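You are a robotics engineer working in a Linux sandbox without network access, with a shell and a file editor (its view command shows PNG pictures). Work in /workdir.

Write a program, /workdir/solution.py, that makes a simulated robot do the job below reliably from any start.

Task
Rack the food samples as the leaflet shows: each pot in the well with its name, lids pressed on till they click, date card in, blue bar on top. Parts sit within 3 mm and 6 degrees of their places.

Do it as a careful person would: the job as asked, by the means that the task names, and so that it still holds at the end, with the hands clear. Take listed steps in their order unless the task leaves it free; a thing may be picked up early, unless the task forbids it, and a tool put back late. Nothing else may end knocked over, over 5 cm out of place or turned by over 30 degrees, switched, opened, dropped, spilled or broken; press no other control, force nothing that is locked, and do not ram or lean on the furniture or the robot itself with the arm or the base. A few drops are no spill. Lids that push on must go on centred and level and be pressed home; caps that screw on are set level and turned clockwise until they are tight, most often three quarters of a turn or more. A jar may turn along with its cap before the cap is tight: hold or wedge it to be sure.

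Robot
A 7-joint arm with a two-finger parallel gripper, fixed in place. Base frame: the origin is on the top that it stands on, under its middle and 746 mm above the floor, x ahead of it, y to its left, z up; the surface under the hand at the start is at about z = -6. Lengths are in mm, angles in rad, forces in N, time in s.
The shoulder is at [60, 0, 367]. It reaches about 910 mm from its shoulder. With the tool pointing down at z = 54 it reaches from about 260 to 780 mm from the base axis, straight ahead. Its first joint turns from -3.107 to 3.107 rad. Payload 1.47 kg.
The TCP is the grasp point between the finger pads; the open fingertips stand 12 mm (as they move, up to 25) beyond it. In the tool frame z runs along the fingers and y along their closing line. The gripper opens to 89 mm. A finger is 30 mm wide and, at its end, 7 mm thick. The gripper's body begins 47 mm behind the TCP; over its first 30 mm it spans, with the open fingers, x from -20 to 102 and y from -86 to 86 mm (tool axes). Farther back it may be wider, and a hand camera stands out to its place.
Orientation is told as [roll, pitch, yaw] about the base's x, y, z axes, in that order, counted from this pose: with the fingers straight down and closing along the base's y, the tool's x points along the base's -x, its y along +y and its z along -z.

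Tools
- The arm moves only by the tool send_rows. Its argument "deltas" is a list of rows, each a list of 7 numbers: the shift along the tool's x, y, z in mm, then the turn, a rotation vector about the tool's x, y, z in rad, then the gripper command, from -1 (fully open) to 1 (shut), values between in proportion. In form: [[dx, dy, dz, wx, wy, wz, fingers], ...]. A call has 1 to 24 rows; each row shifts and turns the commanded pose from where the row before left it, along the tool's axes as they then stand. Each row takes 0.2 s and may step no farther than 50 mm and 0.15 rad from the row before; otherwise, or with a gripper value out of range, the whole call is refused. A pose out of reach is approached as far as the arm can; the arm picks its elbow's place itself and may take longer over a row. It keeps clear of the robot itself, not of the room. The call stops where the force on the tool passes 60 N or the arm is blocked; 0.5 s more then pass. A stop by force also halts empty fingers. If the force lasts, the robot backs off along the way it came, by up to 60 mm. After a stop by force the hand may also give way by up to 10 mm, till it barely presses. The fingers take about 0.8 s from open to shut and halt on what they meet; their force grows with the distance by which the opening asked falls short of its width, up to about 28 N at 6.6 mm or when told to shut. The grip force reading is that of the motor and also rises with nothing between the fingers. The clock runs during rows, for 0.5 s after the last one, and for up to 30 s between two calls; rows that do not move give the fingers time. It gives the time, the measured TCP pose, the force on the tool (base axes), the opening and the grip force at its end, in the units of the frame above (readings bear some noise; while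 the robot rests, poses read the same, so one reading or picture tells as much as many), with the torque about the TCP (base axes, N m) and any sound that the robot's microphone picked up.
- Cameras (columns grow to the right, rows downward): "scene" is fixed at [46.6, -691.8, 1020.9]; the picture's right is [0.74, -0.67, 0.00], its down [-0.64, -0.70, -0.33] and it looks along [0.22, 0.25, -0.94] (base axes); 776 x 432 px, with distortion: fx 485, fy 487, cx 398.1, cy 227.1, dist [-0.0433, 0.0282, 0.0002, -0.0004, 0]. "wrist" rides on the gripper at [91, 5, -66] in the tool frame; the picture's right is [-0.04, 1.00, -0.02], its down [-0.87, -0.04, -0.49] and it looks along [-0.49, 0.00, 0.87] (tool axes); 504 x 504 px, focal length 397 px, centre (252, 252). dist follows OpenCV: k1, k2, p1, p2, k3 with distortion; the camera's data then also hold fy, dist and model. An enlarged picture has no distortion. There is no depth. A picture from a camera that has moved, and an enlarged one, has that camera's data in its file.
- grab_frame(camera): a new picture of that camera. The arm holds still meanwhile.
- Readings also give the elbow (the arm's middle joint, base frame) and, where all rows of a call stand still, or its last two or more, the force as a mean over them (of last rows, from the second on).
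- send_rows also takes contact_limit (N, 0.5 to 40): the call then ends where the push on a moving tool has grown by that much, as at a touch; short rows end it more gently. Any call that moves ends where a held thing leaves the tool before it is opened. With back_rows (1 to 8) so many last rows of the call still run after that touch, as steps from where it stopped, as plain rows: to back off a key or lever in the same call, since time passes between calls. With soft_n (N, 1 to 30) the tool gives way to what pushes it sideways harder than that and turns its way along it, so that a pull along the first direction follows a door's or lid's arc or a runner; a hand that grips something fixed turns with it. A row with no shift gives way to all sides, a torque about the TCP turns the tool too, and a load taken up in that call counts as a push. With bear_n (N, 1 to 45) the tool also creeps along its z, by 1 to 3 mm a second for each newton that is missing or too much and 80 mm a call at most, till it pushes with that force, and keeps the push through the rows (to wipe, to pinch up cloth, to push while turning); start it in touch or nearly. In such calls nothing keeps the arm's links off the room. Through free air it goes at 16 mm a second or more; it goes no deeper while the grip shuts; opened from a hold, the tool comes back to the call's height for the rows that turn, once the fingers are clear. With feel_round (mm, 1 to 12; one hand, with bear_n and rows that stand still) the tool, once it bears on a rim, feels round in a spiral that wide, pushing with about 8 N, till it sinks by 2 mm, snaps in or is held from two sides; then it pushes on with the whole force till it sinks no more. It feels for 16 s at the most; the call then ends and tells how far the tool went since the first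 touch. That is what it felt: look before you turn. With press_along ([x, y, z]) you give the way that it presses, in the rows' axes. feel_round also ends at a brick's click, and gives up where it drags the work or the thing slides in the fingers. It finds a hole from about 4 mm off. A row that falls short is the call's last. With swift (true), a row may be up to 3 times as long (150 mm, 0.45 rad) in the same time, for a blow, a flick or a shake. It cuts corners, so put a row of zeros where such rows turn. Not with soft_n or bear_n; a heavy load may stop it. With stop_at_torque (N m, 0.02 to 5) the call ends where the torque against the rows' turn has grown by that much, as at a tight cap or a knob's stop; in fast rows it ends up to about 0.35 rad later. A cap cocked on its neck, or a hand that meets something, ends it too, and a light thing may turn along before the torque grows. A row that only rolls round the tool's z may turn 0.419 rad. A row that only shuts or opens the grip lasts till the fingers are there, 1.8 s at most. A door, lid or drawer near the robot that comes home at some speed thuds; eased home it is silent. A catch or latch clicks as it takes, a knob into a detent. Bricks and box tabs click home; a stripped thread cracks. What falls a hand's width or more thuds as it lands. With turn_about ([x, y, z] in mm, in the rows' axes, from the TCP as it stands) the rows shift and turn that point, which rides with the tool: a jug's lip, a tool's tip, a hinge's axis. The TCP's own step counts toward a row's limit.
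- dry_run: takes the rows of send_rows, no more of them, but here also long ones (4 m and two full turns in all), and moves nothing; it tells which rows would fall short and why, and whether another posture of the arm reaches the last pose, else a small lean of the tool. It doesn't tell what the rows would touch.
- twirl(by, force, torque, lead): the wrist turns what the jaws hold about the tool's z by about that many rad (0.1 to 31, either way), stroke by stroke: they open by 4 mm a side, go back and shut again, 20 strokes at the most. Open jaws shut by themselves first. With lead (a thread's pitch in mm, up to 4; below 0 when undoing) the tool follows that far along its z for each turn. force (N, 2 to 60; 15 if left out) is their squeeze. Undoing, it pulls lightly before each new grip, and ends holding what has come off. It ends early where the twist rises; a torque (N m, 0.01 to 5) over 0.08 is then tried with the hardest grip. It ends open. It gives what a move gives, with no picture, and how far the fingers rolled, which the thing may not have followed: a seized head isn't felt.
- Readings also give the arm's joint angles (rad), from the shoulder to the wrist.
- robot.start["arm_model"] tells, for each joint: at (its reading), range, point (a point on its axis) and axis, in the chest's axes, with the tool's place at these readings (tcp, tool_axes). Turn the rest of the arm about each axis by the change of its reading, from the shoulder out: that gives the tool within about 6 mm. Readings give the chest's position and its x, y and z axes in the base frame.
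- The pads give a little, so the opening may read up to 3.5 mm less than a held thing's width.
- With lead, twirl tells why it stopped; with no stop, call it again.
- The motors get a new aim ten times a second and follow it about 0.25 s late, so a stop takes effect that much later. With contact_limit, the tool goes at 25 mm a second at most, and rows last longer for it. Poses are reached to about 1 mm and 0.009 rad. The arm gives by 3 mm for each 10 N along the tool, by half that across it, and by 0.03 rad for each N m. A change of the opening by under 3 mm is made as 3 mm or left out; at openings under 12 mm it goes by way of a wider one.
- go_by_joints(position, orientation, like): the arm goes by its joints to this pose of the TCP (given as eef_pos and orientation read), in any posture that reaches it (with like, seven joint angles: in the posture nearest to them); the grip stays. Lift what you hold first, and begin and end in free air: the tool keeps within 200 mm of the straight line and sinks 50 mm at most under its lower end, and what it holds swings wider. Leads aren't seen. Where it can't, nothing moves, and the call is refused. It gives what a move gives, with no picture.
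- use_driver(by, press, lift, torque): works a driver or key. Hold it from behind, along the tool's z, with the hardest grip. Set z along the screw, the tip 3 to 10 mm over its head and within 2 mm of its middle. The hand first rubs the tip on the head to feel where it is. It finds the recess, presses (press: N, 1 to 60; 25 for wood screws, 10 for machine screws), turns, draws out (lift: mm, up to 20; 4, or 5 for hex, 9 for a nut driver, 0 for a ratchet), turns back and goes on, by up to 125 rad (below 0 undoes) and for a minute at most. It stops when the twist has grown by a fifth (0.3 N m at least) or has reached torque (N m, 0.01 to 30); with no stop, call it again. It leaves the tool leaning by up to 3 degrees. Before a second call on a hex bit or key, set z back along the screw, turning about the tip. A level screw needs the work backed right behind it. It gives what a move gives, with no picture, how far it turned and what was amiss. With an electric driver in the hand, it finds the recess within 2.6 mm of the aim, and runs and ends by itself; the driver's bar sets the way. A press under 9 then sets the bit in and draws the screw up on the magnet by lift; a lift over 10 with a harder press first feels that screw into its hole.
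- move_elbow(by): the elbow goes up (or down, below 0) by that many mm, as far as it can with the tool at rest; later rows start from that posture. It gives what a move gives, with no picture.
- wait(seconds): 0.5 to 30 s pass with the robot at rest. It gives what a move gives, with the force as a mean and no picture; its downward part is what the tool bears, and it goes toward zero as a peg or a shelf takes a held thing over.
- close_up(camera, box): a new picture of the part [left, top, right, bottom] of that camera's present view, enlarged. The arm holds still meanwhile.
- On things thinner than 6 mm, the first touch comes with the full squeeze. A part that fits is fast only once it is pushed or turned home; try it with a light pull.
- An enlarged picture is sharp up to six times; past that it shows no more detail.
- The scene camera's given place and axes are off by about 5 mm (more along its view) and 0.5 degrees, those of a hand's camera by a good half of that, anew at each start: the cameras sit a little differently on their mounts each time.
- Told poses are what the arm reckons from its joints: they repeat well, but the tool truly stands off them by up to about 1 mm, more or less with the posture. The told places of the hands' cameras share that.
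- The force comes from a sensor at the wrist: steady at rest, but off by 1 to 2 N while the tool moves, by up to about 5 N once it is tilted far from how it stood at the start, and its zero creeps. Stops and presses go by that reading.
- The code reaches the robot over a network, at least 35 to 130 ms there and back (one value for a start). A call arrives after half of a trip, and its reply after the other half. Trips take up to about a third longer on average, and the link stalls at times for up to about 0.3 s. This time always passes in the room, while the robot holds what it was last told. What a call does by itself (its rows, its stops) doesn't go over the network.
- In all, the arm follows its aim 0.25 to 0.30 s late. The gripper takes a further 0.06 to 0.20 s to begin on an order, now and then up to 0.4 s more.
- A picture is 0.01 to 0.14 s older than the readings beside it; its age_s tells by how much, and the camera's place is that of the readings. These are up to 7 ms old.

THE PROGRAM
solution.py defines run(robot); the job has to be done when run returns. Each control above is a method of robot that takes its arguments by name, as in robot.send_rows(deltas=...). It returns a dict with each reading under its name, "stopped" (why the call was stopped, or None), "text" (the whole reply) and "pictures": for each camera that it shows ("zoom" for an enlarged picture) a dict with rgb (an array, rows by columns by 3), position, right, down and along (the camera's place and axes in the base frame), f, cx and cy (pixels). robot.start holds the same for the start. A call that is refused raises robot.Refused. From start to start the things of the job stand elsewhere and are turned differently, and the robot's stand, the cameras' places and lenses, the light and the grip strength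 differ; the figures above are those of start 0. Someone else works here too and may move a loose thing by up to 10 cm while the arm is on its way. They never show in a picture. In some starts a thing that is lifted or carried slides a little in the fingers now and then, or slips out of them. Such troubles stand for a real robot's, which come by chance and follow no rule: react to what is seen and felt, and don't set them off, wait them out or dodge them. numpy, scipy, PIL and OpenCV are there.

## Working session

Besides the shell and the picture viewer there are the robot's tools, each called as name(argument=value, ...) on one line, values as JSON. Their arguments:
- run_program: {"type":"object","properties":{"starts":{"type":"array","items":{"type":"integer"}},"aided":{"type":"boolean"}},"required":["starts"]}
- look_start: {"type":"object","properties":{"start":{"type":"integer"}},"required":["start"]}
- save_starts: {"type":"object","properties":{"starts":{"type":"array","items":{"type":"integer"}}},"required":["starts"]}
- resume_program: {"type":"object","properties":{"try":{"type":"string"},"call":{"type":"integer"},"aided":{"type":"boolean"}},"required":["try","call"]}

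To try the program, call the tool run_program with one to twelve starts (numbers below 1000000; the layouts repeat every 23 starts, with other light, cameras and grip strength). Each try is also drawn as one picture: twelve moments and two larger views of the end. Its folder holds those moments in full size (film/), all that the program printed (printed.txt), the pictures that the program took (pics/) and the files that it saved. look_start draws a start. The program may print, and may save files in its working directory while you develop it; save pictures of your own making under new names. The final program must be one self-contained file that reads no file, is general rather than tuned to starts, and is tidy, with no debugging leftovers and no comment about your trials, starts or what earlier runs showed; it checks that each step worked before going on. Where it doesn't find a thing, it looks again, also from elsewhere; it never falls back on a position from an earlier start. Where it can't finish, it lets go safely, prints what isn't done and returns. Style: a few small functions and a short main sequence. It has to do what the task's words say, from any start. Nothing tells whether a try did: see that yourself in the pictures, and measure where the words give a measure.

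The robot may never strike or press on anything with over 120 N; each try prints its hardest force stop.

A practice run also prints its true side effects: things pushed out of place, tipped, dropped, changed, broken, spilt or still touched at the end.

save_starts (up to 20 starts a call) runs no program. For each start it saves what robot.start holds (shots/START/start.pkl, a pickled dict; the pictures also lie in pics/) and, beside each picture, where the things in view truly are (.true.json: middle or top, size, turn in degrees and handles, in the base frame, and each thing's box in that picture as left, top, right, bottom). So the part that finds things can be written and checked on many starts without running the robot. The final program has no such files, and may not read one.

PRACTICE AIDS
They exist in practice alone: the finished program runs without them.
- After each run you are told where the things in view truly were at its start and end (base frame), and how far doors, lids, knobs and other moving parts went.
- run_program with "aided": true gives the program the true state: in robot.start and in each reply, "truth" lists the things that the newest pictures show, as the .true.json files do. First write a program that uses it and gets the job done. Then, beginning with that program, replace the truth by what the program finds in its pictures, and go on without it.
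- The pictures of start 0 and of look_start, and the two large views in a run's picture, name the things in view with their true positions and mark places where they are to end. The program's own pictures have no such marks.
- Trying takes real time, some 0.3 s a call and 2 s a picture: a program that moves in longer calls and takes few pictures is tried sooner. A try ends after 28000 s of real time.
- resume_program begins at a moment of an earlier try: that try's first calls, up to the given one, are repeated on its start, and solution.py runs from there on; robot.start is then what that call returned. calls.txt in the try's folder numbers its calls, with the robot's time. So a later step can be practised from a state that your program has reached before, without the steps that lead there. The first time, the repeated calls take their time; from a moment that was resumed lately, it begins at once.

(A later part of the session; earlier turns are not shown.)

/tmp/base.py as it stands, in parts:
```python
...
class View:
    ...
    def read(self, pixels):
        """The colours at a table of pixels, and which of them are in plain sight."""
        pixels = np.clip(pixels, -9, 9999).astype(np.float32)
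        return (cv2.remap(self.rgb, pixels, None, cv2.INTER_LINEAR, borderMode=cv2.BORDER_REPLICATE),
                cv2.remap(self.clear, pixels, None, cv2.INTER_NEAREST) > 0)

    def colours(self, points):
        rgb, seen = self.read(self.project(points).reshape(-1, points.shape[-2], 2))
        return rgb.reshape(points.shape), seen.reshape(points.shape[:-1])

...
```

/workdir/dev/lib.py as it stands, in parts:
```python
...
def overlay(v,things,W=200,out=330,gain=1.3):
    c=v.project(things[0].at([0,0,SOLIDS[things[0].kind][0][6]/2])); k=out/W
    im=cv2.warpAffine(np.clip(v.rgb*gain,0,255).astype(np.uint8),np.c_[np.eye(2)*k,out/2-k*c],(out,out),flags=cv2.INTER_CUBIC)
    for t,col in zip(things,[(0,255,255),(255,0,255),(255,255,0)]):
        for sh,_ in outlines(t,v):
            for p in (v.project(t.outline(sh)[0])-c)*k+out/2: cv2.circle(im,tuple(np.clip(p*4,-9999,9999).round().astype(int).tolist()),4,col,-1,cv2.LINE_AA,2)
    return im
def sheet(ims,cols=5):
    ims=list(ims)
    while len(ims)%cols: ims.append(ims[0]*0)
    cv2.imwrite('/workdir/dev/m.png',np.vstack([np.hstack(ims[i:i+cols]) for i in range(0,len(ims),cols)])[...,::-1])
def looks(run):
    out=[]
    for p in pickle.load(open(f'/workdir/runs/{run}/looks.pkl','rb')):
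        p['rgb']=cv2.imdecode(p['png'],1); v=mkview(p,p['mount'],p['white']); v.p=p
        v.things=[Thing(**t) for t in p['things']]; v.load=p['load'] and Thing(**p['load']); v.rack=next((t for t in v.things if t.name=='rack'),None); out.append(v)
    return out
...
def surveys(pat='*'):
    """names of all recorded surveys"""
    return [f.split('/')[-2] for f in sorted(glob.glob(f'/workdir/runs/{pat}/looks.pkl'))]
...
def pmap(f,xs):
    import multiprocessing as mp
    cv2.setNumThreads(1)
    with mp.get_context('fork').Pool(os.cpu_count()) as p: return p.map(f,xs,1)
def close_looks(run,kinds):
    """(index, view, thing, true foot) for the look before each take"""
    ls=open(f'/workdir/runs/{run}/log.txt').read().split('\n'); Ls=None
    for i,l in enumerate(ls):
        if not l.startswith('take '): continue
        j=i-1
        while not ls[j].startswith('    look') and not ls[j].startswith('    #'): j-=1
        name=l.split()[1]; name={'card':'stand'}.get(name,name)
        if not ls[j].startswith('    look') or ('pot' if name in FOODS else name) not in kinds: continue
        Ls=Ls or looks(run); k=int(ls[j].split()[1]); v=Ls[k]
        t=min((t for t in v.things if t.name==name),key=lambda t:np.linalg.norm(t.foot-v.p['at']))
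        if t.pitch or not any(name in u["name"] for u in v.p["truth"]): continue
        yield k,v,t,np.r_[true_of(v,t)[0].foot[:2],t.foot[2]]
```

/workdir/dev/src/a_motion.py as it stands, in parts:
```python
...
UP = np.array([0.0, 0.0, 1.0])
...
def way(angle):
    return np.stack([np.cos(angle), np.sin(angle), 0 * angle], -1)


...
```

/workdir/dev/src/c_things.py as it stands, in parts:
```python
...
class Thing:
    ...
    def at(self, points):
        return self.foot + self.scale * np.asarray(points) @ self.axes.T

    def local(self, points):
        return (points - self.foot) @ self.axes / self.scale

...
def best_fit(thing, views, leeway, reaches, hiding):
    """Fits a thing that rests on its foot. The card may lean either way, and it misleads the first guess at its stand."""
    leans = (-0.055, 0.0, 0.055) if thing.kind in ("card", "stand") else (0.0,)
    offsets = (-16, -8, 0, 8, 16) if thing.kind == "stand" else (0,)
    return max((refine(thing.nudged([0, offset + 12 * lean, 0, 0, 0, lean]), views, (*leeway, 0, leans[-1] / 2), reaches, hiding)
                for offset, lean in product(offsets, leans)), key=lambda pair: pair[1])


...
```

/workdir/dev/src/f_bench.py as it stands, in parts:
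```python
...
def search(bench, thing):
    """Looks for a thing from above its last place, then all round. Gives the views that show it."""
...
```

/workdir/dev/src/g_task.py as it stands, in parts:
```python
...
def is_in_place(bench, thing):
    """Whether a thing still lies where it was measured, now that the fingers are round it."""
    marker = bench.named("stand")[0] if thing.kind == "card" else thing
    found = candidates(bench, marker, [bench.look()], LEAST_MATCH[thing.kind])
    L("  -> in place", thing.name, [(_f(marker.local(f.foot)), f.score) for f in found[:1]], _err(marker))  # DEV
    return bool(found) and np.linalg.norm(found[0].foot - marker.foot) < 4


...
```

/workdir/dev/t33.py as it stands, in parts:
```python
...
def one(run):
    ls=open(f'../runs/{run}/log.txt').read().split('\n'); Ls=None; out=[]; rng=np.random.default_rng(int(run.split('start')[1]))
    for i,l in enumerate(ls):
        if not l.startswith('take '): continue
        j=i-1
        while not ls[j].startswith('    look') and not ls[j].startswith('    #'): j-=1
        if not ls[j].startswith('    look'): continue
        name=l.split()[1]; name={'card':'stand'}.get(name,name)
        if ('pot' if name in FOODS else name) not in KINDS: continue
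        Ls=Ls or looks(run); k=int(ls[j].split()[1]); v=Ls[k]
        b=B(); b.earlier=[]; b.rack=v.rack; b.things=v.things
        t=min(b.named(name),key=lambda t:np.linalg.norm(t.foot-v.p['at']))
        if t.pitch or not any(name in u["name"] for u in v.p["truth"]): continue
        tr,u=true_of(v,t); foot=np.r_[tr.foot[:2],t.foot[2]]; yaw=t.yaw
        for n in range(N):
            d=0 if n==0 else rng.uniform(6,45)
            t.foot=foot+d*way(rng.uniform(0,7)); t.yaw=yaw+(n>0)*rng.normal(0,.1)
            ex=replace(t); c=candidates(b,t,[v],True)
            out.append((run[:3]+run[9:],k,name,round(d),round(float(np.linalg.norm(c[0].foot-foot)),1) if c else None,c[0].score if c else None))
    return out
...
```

run_program(starts=[103,104,106,107,108,109,110,111,112,113], aided=true)

```text
start 103: the program ran to its end; ended at 723 s after 454 calls; force stops 0; side effects: none; picture: runs/037_start103/film.png
truly, at the start (base frame, mm): sample rack middle [448.0, 224.0, 38.0], turned 0.0 degrees; stew sample pot middle [231.0, 325.0, 21.0], turned 95.0 degrees; peas sample pot middle [76.0, 330.0, 21.0], turned 17.0 degrees; beetroot sample pot middle [112.0, 473.0, 21.0], turned -145.0 degrees; custard sample pot middle [345.0, 360.0, 21.0], turned 143.0 degrees; date card middle [495.0, 338.0, 54.0], turned 15.0 degrees; keeper bar middle [456.0, 115.0, 8.0], turned -5.0 degrees; pot lid middle [398.0, 13.0, -1.0], turned 139.0 degrees; pot lid middle [553.0, 1.0, -1.0], turned -138.0 degrees; pot lid middle [766.0, 54.0, -1.0], turned 124.0 degrees; pot lid middle [714.0, 248.0, -1.0], turned 158.0 degrees; pot lid middle [697.0, 78.0, -1.0], turned -124.0 degrees
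truly, at the end (base frame, mm): sample rack middle [448.0, 224.0, 38.0], turned 0.0 degrees; stew sample pot middle [329.0, 227.0, 33.0], turned 42.0 degrees; rice sample pot middle [388.0, 227.0, 33.0], turned -47.0 degrees; peas sample pot middle [447.0, 226.0, 33.0], turned -74.0 degrees; beetroot sample pot middle [508.0, 225.0, 33.0], turned 127.0 degrees; custard sample pot middle [568.0, 224.0, 33.0], turned -5.0 degrees; date card middle [448.0, 273.0, 61.0], turned 0.0 degrees; keeper bar middle [449.0, 227.0, 81.0], turned 0.0 degrees; pot lid middle [447.0, 226.0, 58.0], turned 139.0 degrees; pot lid middle [388.0, 227.0, 58.0], turned -138.0 degrees; pot lid middle [329.0, 227.0, 58.0], turned 128.0 degrees; pot lid middle [508.0, 225.0, 58.0], turned 143.0 degrees; pot lid middle [568.0, 224.0, 58.0], turned -124.0 degrees; card stand middle [495.0, 335.0, 5.0], turned 15.0 degrees; leaflet middle [453.0, 511.0, 130.0], turned -8.0 degrees

start 104: the program ran to its end; ended at 561 s after 375 calls; force stops 0; side effects: none; picture: runs/037_start104/film.png
truly, at the start (base frame, mm): sample rack middle [294.0, 318.0, 41.0], turned -1.0 degrees; stew sample pot middle [-8.0, 273.0, 25.0], turned -145.0 degrees; rice sample pot middle [198.0, 451.0, 25.0], turned 133.0 degrees; peas sample pot middle [89.0, 424.0, 25.0], turned 167.0 degrees; beetroot sample pot middle [302.0, 77.0, 25.0], turned 88.0 degrees; custard sample pot middle [-66.0, 367.0, 25.0], turned -116.0 degrees; date card middle [358.0, 517.0, 54.0], turned 14.0 degrees; keeper bar middle [255.0, 193.0, 14.0], turned 14.0 degrees; pot lid middle [586.0, 272.0, 6.0], turned 141.0 degrees; pot lid middle [694.0, 245.0, 6.0], turned -151.0 degrees; pot lid middle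 [600.0, 187.0, 6.0], turned -68.0 degrees; pot lid middle [662.0, 357.0, 6.0], turned -161.0 degrees; pot lid middle [496.0, 540.0, 6.0], turned -41.0 degrees; card stand middle [357.0, 520.0, 11.0], turned 14.0 degrees; leaflet middle [210.0, 645.0, 123.0], turned 4.0 degrees
truly, at the end (base frame, mm): sample rack middle [294.0, 318.0, 41.0], turned -1.0 degrees; date card middle [295.0, 360.0, 61.0], turned -1.0 degrees; keeper bar middle [293.0, 320.0, 79.0], turned 0.0 degrees; pot lid middle [293.0, 319.0, 58.0], turned 80.0 degrees; pot lid middle [347.0, 320.0, 58.0], turned -167.0 degrees; pot lid middle [401.0, 318.0, 58.0], turned -79.0 degrees; pot lid middle [241.0, 320.0, 58.0], turned 168.0 degrees; pot lid middle [187.0, 321.0, 58.0], turned -86.0 degrees; card stand middle [357.0, 520.0, 11.0], turned 14.0 degrees; leaflet middle [210.0, 645.0, 123.0], turned 4.0 degrees

start 106: the program ran to its end; ended at 665 s after 420 calls; force stops 0; side effects: none; picture: runs/037_start106/film.png
truly, at the start (base frame, mm): sample rack middle [293.0, -312.0, 38.0], turned -89.0 degrees; stew sample pot middle [438.0, -221.0, 22.0], turned 104.0 degrees; rice sample pot middle [518.0, 15.0, 22.0], turned -86.0 degrees; peas sample pot middle [277.0, 141.0, 22.0], turned -96.0 degrees; beetroot sample pot middle [101.0, -150.0, 22.0], turned 148.0 degrees; custard sample pot middle [411.0, -19.0, 22.0], turned -134.0 degrees; date card middle [412.0, -468.0, 52.0], turned -107.0 degrees; keeper bar middle [194.0, -298.0, 10.0], turned -86.0 degrees; pot lid middle [93.0, -479.0, 1.0], turned 28.0 degrees; pot lid middle [268.0, -542.0, 1.0], turned 180.0 degrees; pot lid middle [142.0, -636.0, 1.0], turned -73.0 degrees; pot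 lid middle [260.0, -686.0, 1.0], turned 55.0 degrees; pot lid middle [443.0, -565.0, 1.0], turned -75.0 degrees; card stand middle [409.0, -467.0, 6.0], turned -107.0 degrees; leaflet middle [566.0, -320.0, 124.0], turned -96.0 degrees
truly, at the end (base frame, mm): sample rack middle [293.0, -313.0, 38.0], turned -89.0 degrees; stew sample pot middle [292.0, -199.0, 33.0], turned 105.0 degrees; rice sample pot middle [293.0, -255.0, 33.0], turned -174.0 degrees; peas sample pot middle [295.0, -311.0, 33.0], turned 147.0 degrees; beetroot sample pot middle [296.0, -368.0, 33.0], turned 148.0 degrees; custard sample pot middle [296.0, -424.0, 33.0], turned 134.0 degrees; date card middle [337.0, -311.0, 59.0], turned -88.0 degrees; keeper bar middle [294.0, -312.0, 78.0], turned -89.0 degrees; pot lid middle [293.0, -255.0, 56.0], turned 30.0 degrees; pot lid middle [296.0, -424.0, 56.0], turned 166.0 degrees; pot lid middle [295.0, -311.0, 56.0], turned -71.0 degrees; pot lid middle [292.0, -199.0, 56.0], turned -138.0 degrees; pot lid middle [296.0, -368.0, 56.0], turned -74.0 degrees; leaflet middle [566.0, -320.0, 124.0], turned -96.0 degrees; card stand middle [409.0, -467.0, 6.0], turned -107.0 degrees

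start 107: the program ran to its end; ended at 640 s after 430 calls; force stops 0; side effects: none; picture: runs/037_start107/film.png
truly, at the start (base frame, mm): sample rack middle [516.0, 282.0, 41.0], turned -121.0 degrees; stew sample pot middle [295.0, 287.0, 25.0], turned 45.0 degrees; rice sample pot middle [636.0, 247.0, 25.0], turned -176.0 degrees; peas sample pot middle [314.0, 460.0, 25.0], turned 96.0 degrees; beetroot sample pot middle [807.0, 401.0, 25.0], turned -8.0 degrees; custard sample pot middle [691.0, 503.0, 25.0], turned 134.0 degrees; date card middle [541.0, 64.0, 56.0], turned -103.0 degrees; keeper bar middle [411.0, 291.0, 13.0], turned -119.0 degrees; pot lid middle [320.0, 93.0, 4.0], turned -50.0 degrees; pot lid middle [331.0, -41.0, 4.0], turned 26.0 degrees; pot lid middle [429.0, -102.0, 4.0], turned -49.0 degrees; pot lid middle [184.0, 269.0, 4.0], turned 0.0 degrees; pot lid middle [402.0, 35.0, 4.0], turned -43.0 degrees; card stand middle [544.0, 63.0, 10.0], turned -103.0 degrees; leaflet middle [719.0, 59.0, 128.0], turned -120.0 degrees
truly, at the end (base frame, mm): sample rack middle [516.0, 282.0, 41.0], turned -121.0 degrees; stew sample pot middle [574.0, 379.0, 36.0], turned 59.0 degrees; rice sample pot middle [546.0, 330.0, 36.0], turned -144.0 degrees; peas sample pot middle [516.0, 281.0, 36.0], turned 95.0 degrees; beetroot sample pot middle [487.0, 232.0, 36.0], turned 22.0 degrees; custard sample pot middle [458.0, 183.0, 36.0], turned 142.0 degrees; date card middle [553.0, 259.0, 63.0], turned -121.0 degrees; keeper bar middle [518.0, 282.0, 82.0], turned -121.0 degrees; pot lid middle [458.0, 183.0, 60.0], turned -51.0 degrees; pot lid middle [516.0, 281.0, 60.0], turned 101.0 degrees; pot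 lid middle [487.0, 232.0, 60.0], turned 25.0 degrees; pot lid middle [546.0, 330.0, 60.0], turned -1.0 degrees; pot lid middle [574.0, 379.0, 60.0], turned 14.0 degrees; card stand middle [544.0, 63.0, 10.0], turned -103.0 degrees; leaflet middle [719.0, 59.0, 128.0], turned -120.0 degrees

start 108: the program ran to its end; ended at 653 s after 419 calls; force stops 0; side effects: none; picture: runs/037_start108/film.png
truly, at the start (base frame, mm): sample rack middle [335.0, 397.0, 41.0], turned 16.0 degrees; stew sample pot middle [368.0, 157.0, 23.0], turned 149.0 degrees; peas sample pot middle [379.0, 238.0, 23.0], turned -148.0 degrees; custard sample pot middle [-8.0, 452.0, 23.0], turned 125.0 degrees; date card middle [494.0, 569.0, 56.0], turned 14.0 degrees; keeper bar middle [375.0, 294.0, 10.0], turned 12.0 degrees; pot lid middle [521.0, 192.0, 0.0], turned -34.0 degrees; pot lid middle [611.0, 280.0, 0.0], turned 77.0 degrees; pot lid middle [318.0, 536.0, 0.0], turned -156.0 degrees; pot lid middle [681.0, 499.0, 0.0], turned 4.0 degrees; pot lid middle [731.0, 417.0, 0.0], turned -150.0 degrees; card stand middle [495.0, 566.0, 6.0], turned 14.0 degrees
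truly, at the end (base frame, mm): sample rack middle [335.0, 397.0, 41.0], turned 16.0 degrees; stew sample pot middle [215.0, 364.0, 35.0], turned 153.0 degrees; rice sample pot middle [274.0, 380.0, 35.0], turned -67.0 degrees; peas sample pot middle [335.0, 400.0, 35.0], turned 153.0 degrees; custard sample pot middle [454.0, 433.0, 35.0], turned 35.0 degrees; date card middle [322.0, 445.0, 64.0], turned 17.0 degrees; keeper bar middle [335.0, 400.0, 85.0], turned 16.0 degrees; pot lid middle [394.0, 415.0, 61.0], turned -47.0 degrees; pot lid middle [335.0, 400.0, 61.0], turned 79.0 degrees; pot lid middle [454.0, 433.0, 61.0], turned -178.0 degrees; pot lid middle [215.0, 364.0, 61.0], turned 36.0 degrees; pot lid middle [274.0, 380.0, 61.0], turned -119.0 degrees; leaflet middle [277.0, 694.0, 136.0], turned 14.0 degrees; card stand middle [495.0, 566.0, 6.0], turned 14.0 degrees

start 109: the program ran to its end; ended at 847 s after 531 calls; force stops 0; side effects: none; picture: runs/037_start109/film.png
truly, at the start (base frame, mm): sample rack middle [468.0, 57.0, 32.0], turned -34.0 degrees; stew sample pot middle [88.0, 273.0, 17.0], turned -129.0 degrees; rice sample pot middle [196.0, -69.0, 17.0], turned -2.0 degrees; peas sample pot middle [266.0, 36.0, 17.0], turned -57.0 degrees; beetroot sample pot middle [240.0, 228.0, 17.0], turned -84.0 degrees; custard sample pot middle [347.0, 301.0, 17.0], turned 122.0 degrees; date card middle [580.0, 200.0, 46.0], turned -49.0 degrees; keeper bar middle [425.0, -83.0, 5.0], turned -34.0 degrees; pot lid middle [681.0, -253.0, -3.0], turned 164.0 degrees; pot lid middle [793.0, -194.0, -3.0], turned -61.0 degrees; pot lid middle [661.0, -53.0, -3.0], turned 119.0 degrees; pot lid middle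 [741.0, 94.0, -3.0], turned -141.0 degrees; pot lid middle [709.0, -130.0, -3.0], turned 155.0 degrees; card stand middle [582.0, 202.0, 2.0], turned -49.0 degrees; leaflet middle [595.0, 358.0, 116.0], turned -30.0 degrees
truly, at the end (base frame, mm): sample rack middle [469.0, 56.0, 32.0], turned -34.0 degrees; stew sample pot middle [378.0, 118.0, 27.0], turned 107.0 degrees; rice sample pot middle [424.0, 88.0, 27.0], turned -11.0 degrees; peas sample pot middle [470.0, 57.0, 27.0], turned -152.0 degrees; beetroot sample pot middle [514.0, 28.0, 27.0], turned -163.0 degrees; custard sample pot middle [560.0, -2.0, 27.0], turned 36.0 degrees; date card middle [492.0, 92.0, 53.0], turned -34.0 degrees; keeper bar middle [470.0, 58.0, 71.0], turned -34.0 degrees; pot lid middle [560.0, -2.0, 50.0], turned 147.0 degrees; pot lid middle [378.0, 118.0, 50.0], turned -79.0 degrees; pot lid middle [424.0, 88.0, 50.0], turned 100.0 degrees; pot lid middle [470.0, 57.0, 50.0], turned 164.0 degrees; pot lid middle [514.0, 28.0, 50.0], turned 136.0 degrees; card stand middle [563.0, 220.0, 2.0], turned -61.0 degrees; leaflet middle [595.0, 358.0, 116.0], turned -30.0 degrees

start 110: the program ran to its end; ended at 700 s after 428 calls; force stops 0; side effects: none; picture: runs/037_start110/film.png
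truly, at the start (base frame, mm): sample rack middle [359.0, 291.0, 45.0], turned -98.0 degrees; stew sample pot middle [159.0, 392.0, 27.0], turned -52.0 degrees; rice sample pot middle [223.0, 503.0, 27.0], turned 63.0 degrees; peas sample pot middle [390.0, 725.0, 27.0], turned 124.0 degrees; beetroot sample pot middle [540.0, 485.0, 27.0], turned -12.0 degrees; custard sample pot middle [429.0, 562.0, 27.0], turned 179.0 degrees; date card middle [443.0, 100.0, 60.0], turned -110.0 degrees; keeper bar middle [241.0, 212.0, 14.0], turned -101.0 degrees; pot lid middle [159.0, 6.0, 5.0], turned -97.0 degrees; pot lid middle [324.0, -93.0, 5.0], turned -140.0 degrees; pot lid middle [474.0, 282.0, 5.0], turned 39.0 degrees; pot lid middle [338.0, 62.0, 5.0], turned -152.0 degrees; pot lid middle [128.0, 325.0, 5.0], turned -130.0 degrees; card stand middle [446.0, 99.0, 11.0], turned -110.0 degrees
truly, at the end (base frame, mm): sample rack middle [359.0, 291.0, 45.0], turned -98.0 degrees; stew sample pot middle [376.0, 412.0, 39.0], turned -44.0 degrees; rice sample pot middle [370.0, 350.0, 39.0], turned 70.0 degrees; peas sample pot middle [362.0, 291.0, 39.0], turned 145.0 degrees; beetroot sample pot middle [354.0, 231.0, 39.0], turned 10.0 degrees; custard sample pot middle [345.0, 169.0, 39.0], turned -158.0 degrees; date card middle [449.0, 97.0, 60.0], turned -110.0 degrees; keeper bar middle [241.0, 212.0, 14.0], turned -101.0 degrees; pot lid middle [482.0, 253.0, 5.0], turned -21.0 degrees; pot lid middle [376.0, 412.0, 64.0], turned -42.0 degrees; pot lid middle [362.0, 291.0, 64.0], turned 94.0 degrees; pot lid middle [370.0, 350.0, 64.0], turned 6.0 degrees; pot lid middle [354.0, 231.0, 64.0], turned -123.0 degrees; card stand middle [446.0, 99.0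, 11.0], turned -110.0 degrees; leaflet middle [661.0, 285.0, 138.0], turned -101.0 degrees
Stopped: the lid is not in its place. Not done: lids, date card, bar.

start 111: the program ran to its end; ended at 685 s after 459 calls; force stops 0; side effects: none; picture: runs/037_start111/film.png
truly, at the start (base frame, mm): sample rack middle [400.0, -133.0, 39.0], turned -47.0 degrees; stew sample pot middle [272.0, 211.0, 21.0], turned 149.0 degrees; rice sample pot middle [192.0, -309.0, 21.0], turned -8.0 degrees; peas sample pot middle [167.0, -197.0, 21.0], turned -99.0 degrees; beetroot sample pot middle [494.0, -19.0, 21.0], turned -52.0 degrees; custard sample pot middle [199.0, 31.0, 21.0], turned 47.0 degrees; date card middle [570.0, -151.0, 54.0], turned -32.0 degrees; keeper bar middle [323.0, -249.0, 8.0], turned -43.0 degrees; pot lid middle [682.0, -421.0, -1.0], turned 138.0 degrees; pot lid middle [263.0, -429.0, -1.0], turned -115.0 degrees; pot lid middle [742.0, -285.0, -1.0], turned -139.0 degrees; pot lid middle [370.0, -436.0, -1.0], turned -108.0 degrees; pot lid middle [592.0, -329.0, -1.0], turned 158.0 degrees; leaflet middle [656.0, 18.0, 133.0], turned -49.0 degrees; card stand middle [572.0, -149.0, 4.0], turned -32.0 degrees
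truly, at the end (base frame, mm): sample rack middle [400.0, -133.0, 39.0], turned -47.0 degrees; stew sample pot middle [316.0, -41.0, 33.0], turned 58.0 degrees; rice sample pot middle [358.0, -86.0, 33.0], turned 6.0 degrees; peas sample pot middle [402.0, -132.0, 33.0], turned -85.0 degrees; beetroot sample pot middle [445.0, -177.0, 33.0], turned 6.0 degrees; custard sample pot middle [487.0, -223.0, 33.0], turned -34.0 degrees; date card middle [436.0, -99.0, 62.0], turned -46.0 degrees; keeper bar middle [401.0, -133.0, 82.0], turned -47.0 degrees; pot lid middle [487.0, -223.0, 58.0], turned 121.0 degrees; pot lid middle [316.0, -41.0, 58.0], turned -102.0 degrees; pot lid middle [358.0, -86.0, 58.0], turned -173.0 degrees; pot lid middle [402.0, -132.0, 58.0], turned -92.0 degrees; pot lid middle [445.0, -177.0, 58.0], turned 142.0 degrees; leaflet middle [656.0, 18.0, 133.0], turned -49.0 degrees; card stand middle [572.0, -149.0, 4.0], turned -32.0 degrees

start 112: the program ran to its end; ended at 800 s after 532 calls; force stops 0; side effects: none; picture: runs/037_start112/film.png
truly, at the start (base frame, mm): sample rack middle [440.0, -38.0, 44.0], turned -48.0 degrees; stew sample pot middle [178.0, 163.0, 27.0], turned 178.0 degrees; rice sample pot middle [192.0, 66.0, 27.0], turned -108.0 degrees; peas sample pot middle [262.0, 282.0, 27.0], turned -81.0 degrees; beetroot sample pot middle [313.0, 160.0, 27.0], turned -123.0 degrees; custard sample pot middle [473.0, 141.0, 27.0], turned 92.0 degrees; date card middle [614.0, -65.0, 60.0], turned -51.0 degrees; keeper bar middle [314.0, -136.0, 13.0], turned 144.0 degrees; pot lid middle [472.0, -330.0, 4.0], turned -164.0 degrees; pot lid middle [806.0, -164.0, 4.0], turned 50.0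 degrees; pot lid middle [418.0, -409.0, 4.0], turned -118.0 degrees; pot lid middle [657.0, -353.0, 4.0], turned -152.0 degrees; pot lid middle [683.0, -241.0, 4.0], turned -27.0 degrees; leaflet middle [683.0, 151.0, 138.0], turned -52.0 degrees; card stand middle [616.0, -63.0, 10.0], turned -51.0 degrees
truly, at the end (base frame, mm): sample rack middle [440.0, -38.0, 44.0], turned -48.0 degrees; stew sample pot middle [356.0, 55.0, 39.0], turned 146.0 degrees; rice sample pot middle [398.0, 10.0, 39.0], turned 84.0 degrees; peas sample pot middle [440.0, -36.0, 39.0], turned 171.0 degrees; beetroot sample pot middle [482.0, -82.0, 39.0], turned 128.0 degrees; date card middle [477.0, -5.0, 67.0], turned -47.0 degrees; keeper bar middle [441.0, -37.0, 88.0], turned 132.0 degrees; pot lid middle [523.0, -128.0, 64.0], turned -169.0 degrees; pot lid middle [398.0, 10.0, 64.0], turned 107.0 degrees; pot lid middle [356.0, 55.0, 64.0], turned -105.0 degrees; pot lid middle [440.0, -36.0, 64.0], turned -170.0 degrees; pot lid middle [482.0, -82.0, 64.0], turned -60.0 degrees; card stand middle [616.0, -63.0, 10.0], turned -51.0 degrees; leaflet middle [683.0, 151.0, 138.0], turned -52.0 degrees

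start 113: the program ran to its end; ended at 813 s after 499 calls; force stops 0; side effects: none; picture: runs/037_start113/film.png
truly, at the start (base frame, mm): sample rack middle [141.0, -383.0, 41.0], turned -95.0 degrees; stew sample pot middle [304.0, -363.0, 25.0], turned 144.0 degrees; rice sample pot middle [-32.0, -338.0, 25.0], turned -26.0 degrees; peas sample pot middle [257.0, -64.0, 25.0], turned -39.0 degrees; beetroot sample pot middle [153.0, 24.0, 25.0], turned 83.0 degrees; custard sample pot middle [306.0, -244.0, 25.0], turned 88.0 degrees; date card middle [282.0, -516.0, 55.0], turned -116.0 degrees; keeper bar middle [38.0, -354.0, 13.0], turned -92.0 degrees; pot lid middle [-90.0, -530.0, 5.0], turned 101.0 degrees; pot lid middle [154.0, -624.0, 5.0], turned 57.0 degrees; pot lid middle [-47.0, -687.0, 5.0], turned 87.0 degrees; pot lid middle [126.0, -710.0, 5.0], turned -144.0 degrees; pot lid middle [52.0, -596.0, 5.0], turned -63.0 degrees; leaflet middle [458.0, -261.0, 125.0], turned -88.0 degrees; card stand middle [284.0, -517.0, 10.0], turned -116.0 degrees
truly, at the end (base frame, mm): sample rack middle [141.0, -383.0, 41.0], turned -95.0 degrees; date card middle [186.0, -387.0, 62.0], turned 85.0 degrees; keeper bar middle [143.0, -384.0, 80.0], turned -95.0 degrees; pot lid middle [138.0, -437.0, 59.0], turned 111.0 degrees; pot lid middle [153.0, -273.0, 59.0], turned 37.0 degrees; pot lid middle [132.0, -492.0, 59.0], turned 99.0 degrees; pot lid middle [149.0, -329.0, 59.0], turned -149.0 degrees; pot lid middle [142.0, -382.0, 59.0], turned -69.0 degrees; card stand middle [323.0, -322.0, 10.0], turned 149.0 degrees; leaflet middle [458.0, -261.0, 125.0], turned -88.0 degrees
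```

```bash
cd /workdir/dev && python3 brief.py '037_*' | cut -d'|' -f2- | sed 's/ re |//g' | cut -c1-330; grep -h "in place" ../runs/037_*/log.txt | sed -E 's/ tilt.*//; s/  -> in place //' | python3 -c "
import sys,re,numpy as np
n=0
for l in sys.stdin:
    m=re.search(r\"\('\[(.*?)\]', \((\S+), (\S+)\)\)\",l); n+=1
    if not m or np.linalg.norm(np.array(m[1].split(),float))>2.5 or float(m[3])<.5: print(l.strip())
print(n)"; cat > t36.py <<'E'
from lib import *
ims=[]
for run in ('037_start113','037_start110','037_start107'):
  R=[]
  for v in looks(run):
    for u in v.p['truth']:
        if 'date' in u['name']:
            c=Thing('card',np.array(u['centre'])-55*UP,np.radians(u['yaw']),1.0); e=c.local(v.eye)-55*UP
            P=c.at(np.stack(np.meshgrid(np.arange(-36,36,.33)*-np.sign(e[1]),0,np.arange(118,10,-.33),indexing='ij'),-1)[:,0].swapaxes(0,1))
            rgb,seen=v.colours(P)
            if seen.all(): R.append((e[1]/np.linalg.norm(e)**2,np.clip(rgb*1.3,0,255).astype(np.uint8)))
  R.sort(key=lambda r:r[0]); ims+=[R[0][1],R[-1][1]]; print(R[0][0],R[-1][0])
sheet(ims,6)
E
python3 t36.py
```

```text
 stew 6.5 | search rice | lid 8.5 | search bar | search bar
 lid 6.4 | lid 7.1
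 search beetroot | search beetroot | lid 6.7
 stew 7.6 | search bar
 search bar
 search rice | search rice | #235 insert the hand did not arrive (stopped in row 10: the held thing left the  | search custard | lid -2.6 | lid 7.6 | lid 7.0 | lid 6.5 | feel | lid 8.2 | search card | card 22.8 | search bar
 search lid | lid 8.2 | search lid | search lid | re
 #150 take the hand did not arrive (stopped in row 7: the held thing left the too | search custard | cust 7.2 | #246 insert the hand did not arrive (stopped in row 6: the held thing left the t | search lid | lid 8.1 | lid -3.6 | re
 search peas | search custard | search custard | search bar | search bar
 #137 set_down the hand did not arrive (stopped in row 5: the held thing left the | search beetroot | beet 5.4 | lid 8.0 | lid 8.7 | lid 3.9 | feel | search card | search bar | search bar | search bar | search bar
bar [] err[0.1 -0.2 0.9]
bar [] err[-0.4 -0.9 0.9]
beetroot [] err[1.9 4.4 -3.7]
beetroot [] err[1.4 5.2 -3.7]
stew [('[2.6 1.4 0.0]', (0.7, 0.45))] err[-0.9 0.2 0.2]
beetroot [('[1.1 -0.4 0.0]', (0.86, 0.45))] err[-1.5 1.2 0.2]
custard [('[1.4 2.5 0.0]', (0.87, 0.38))] err[-1.7 -1.0 0.2]
bar [] err[-1.6 0.1 -0.2]
bar [] err[0.8 0.4 -0.0]
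stew [('[-0.3 -0.4 0.0]', (0.7, 0.49))] err[0.5 0.1 0.1]
rice [] err[-1.1 0.1 0.1]
rice [] err[-1.0 -0.1 0.1]
peas [('[-2.6 0.1 0.0]', (0.7, 0.52))] err[-0.2 0.2 0.1]
bar [] err[-0.4 0.7 0.3]
peas [('[0.4 2.0 0.0]', (0.85, 0.49))] err[-0.3 -0.6 1.0]
beetroot [('[0.2 -0.2 0.0]', (0.7, 0.49))] err[0.9 1.6 1.0]
lid [] err[14.5 62.2 0.5]
lid [] err[0.6 0.2 0.5]
lid [] err[0.0 0.3 0.5]
peas [('[-0.6 2.0 0.0]', (0.7, 0.48))] err[0.1 -0.6 2.2]
custard [('[0.3 0.1 0.0]', (0.7, 0.49))] err[2.2 1.5 2.2]
peas [] err[-0.1 -0.1 0.1]
custard [] err[-1.2 0.6 0.1]
custard [] err[-1.1 0.8 0.1]
bar [] err[-0.2 0.3 0.7]
bar [] err[-0.1 0.5 0.7]
rice [('[-0.6 -0.8 0.0]', (0.7, 0.49))] err[-0.5 0.3 0.4]
beetroot [('[-0.1 -0.4 0.0]', (0.7, 0.48))] err[-0.4 0.4 0.4]
bar [] err[0.5 -0.3 0.4]
bar [] err[0.1 -0.4 0.4]
148
-0.0005867057901438535 0.0009480875982633754
3.97606522186219e-05 0.0004050880933225814
-0.0009102187219747688 0.0020795382172260533
```

View /workdir/dev/m.png

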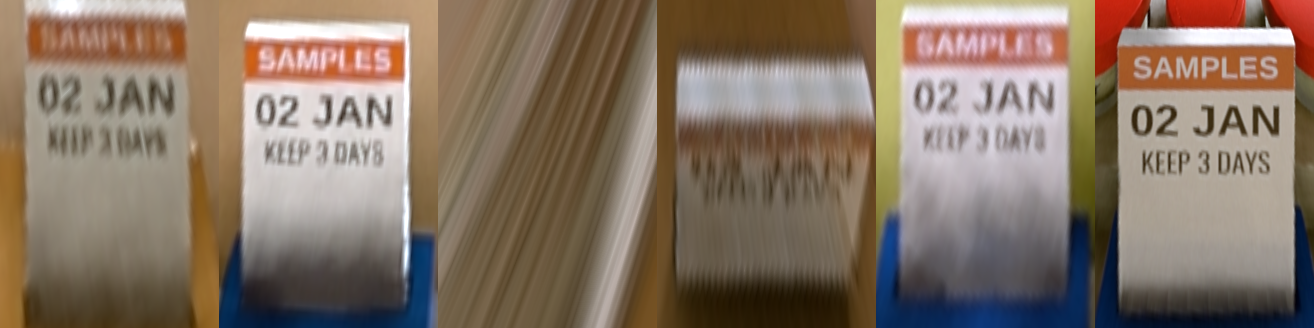

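```bash
cd /workdir/dev && n=$(grep -n "^bring lid" ../runs/037_start110/log.txt | tail -1 | cut -d: -f1); tail -n +$n ../runs/037_start110/log.txt | grep -E "TROUBLE|regrasp|stretch|moved|hollow|in place|^search lid|above" | cut -c1-140 | head -40; sed -i "s/if not l.startswith('take '): continue/if not l.startswith(mark): continue/; s/def close_looks(run,kinds):/def close_looks(run,kinds,mark='take '):/" lib.py; cat > t37.py <<'E'
from lib import *
def one(run):
    out=[]; rng=np.random.default_rng(1); Ls=looks(run); ls=open(f'../runs/{run}/log.txt').read().split('\n')
    for i,l in enumerate(ls):
        if not l.startswith('  -> in place'): continue
        name=l.split()[3]; name={'card':'stand'}.get(name,name); j=i
        while not ls[j].startswith('    look'): j-=1
        k=int(ls[j].split()[1]); v=Ls[k]
        t=min((t for t in v.things if t.name==name),key=lambda t:np.linalg.norm(t.foot-v.p['at']))
        hid=[o for o in v.things if o.kind in('robot','rack')]
        def go(t):
            f,m=best_fit(t,[v],(8,8,0,.15*t.has_sides),(10,6,3,1.5),hid); return round(float(m),2),round(float(np.linalg.norm(f.foot-t.foot)),1)
        out.append((t.kind+'L'*bool(t.pitch),run[9:],k,go(t),[go(replace(t,foot=t.foot+rng.uniform(7,25)*way(rng.uniform(0,7)),yaw=t.yaw+rng.normal(0,.1))) for _ in range(10)],overlay(v,[t],W=330,out=260)))
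    return out
R=sum(pmap(one,surveys(sys.argv[1])),[])
for kind in sorted({r[0] for r in R}):
    S=[r for r in R if r[0]==kind]
    print(kind,len(S),'still',sorted(r[3] for r in S)[:7],'maxd',max(r[3][1] for r in S),'\n   moved&stayed',sorted([m for r in S for m,d in r[4] if d<4])[::-1][:14])
sheet([r[5] for r in sorted(R,key=lambda r:r[3][0]-{'pot':.0,'potL':0}.get(r[0],.15))[:12]],6)
E
python3 t37.py '037*'
```

```text
  -> [167.63 5.22 27.31 0.0 -0.8] stretch 258 spin -0.0 regrasp
  -> hollow [0.63 0.84 0.95]
  -> in place lid [] err[0.6 0.2 0.5] tilt 0.0/0.0 true 0
search lid
  -> [167.22 5.33 27.31 0.0 -0.8] stretch 258 spin -0.0 regrasp
  -> hollow [0.62 0.71 0.93]
  -> in place lid [] err[0.0 0.3 0.5] tilt 0.0/0.0 true 0
search lid
  -> [167.32 5.29 27.31 0.0 -0.8] stretch 258 spin -0.0 regrasp
  -> hollow [0.64 0.86 0.94]
  -> above 0.4
  -> [481.82 253.52 25.87 0.0 0.2] stretch 392 spin -0.5 regrasp
  -> hollow [0.54 0.74 0.9]
  -> above 0.1
  -> [482.27 254.0 25.87 0.0 0.2] stretch 393 spin -0.5 regrasp
  -> hollow [0.54 0.68 0.89]
  -> above 0.0
  -> [482.27 253.8 25.87 0.0 0.2] stretch 392 spin -0.5 regrasp
  -> hollow [0.54 0.69 0.89]
  -> above 0.8
  -> [481.47 254.3 25.87 0.0 0.2] stretch 392 spin -0.5 regrasp
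  -> hollow [0.54 0.7 0.9]
  -> above -0.1
  -> [482.95 254.94 26.77 0.26 0.3] stretch 373 spin -0.3 regrasp
  -> hollow [0.87 0.9 0.93]
  -> above 0.1
!! TROUBLE in bring the lid is not in its place
bar 15 still [(0.32, 2.6), (0.35, 2.6), (0.37, 2.3), (0.43, 2.8), (0.43, 2.8), (0.55, 1.2), (0.55, 1.5)] maxd 2.8 
   moved&stayed [0.58, 0.57, 0.52, 0.52, 0.47, 0.47, 0.46, 0.42, 0.36, 0.35, 0.34, 0.34, 0.32, 0.3]
lid 58 still [(0.0, 0.0), (0.45, 2.4), (0.45, 4.4), (0.65, 0.7), (0.68, 0.1), (0.7, 0.3), (0.73, 0.3)] maxd 4.4 
   moved&stayed [0.25, 0.16, 0.1, 0.09, 0.09, 0.09, 0.08, 0.08, 0.07, 0.07, 0.06, 0.06, 0.06, 0.05]
pot 66 still [(0.37, 1.4), (0.38, 0.2), (0.38, 1.0), (0.4, 0.1), (0.42, 2.1), (0.43, 1.5), (0.45, 3.0)] maxd 3.0 
   moved&stayed [0.5, 0.45, 0.44, 0.43, 0.42, 0.41, 0.41, 0.41, 0.41, 0.41, 0.4, 0.39, 0.39, 0.38]
stand 9 still [(0.73, 0.3), (0.73, 0.5), (0.79, 0.1), (0.79, 0.3), (0.81, 0.5), (0.82, 0.7), (0.84, 0.3)] maxd 0.7 
   moved&stayed [0.55]
```

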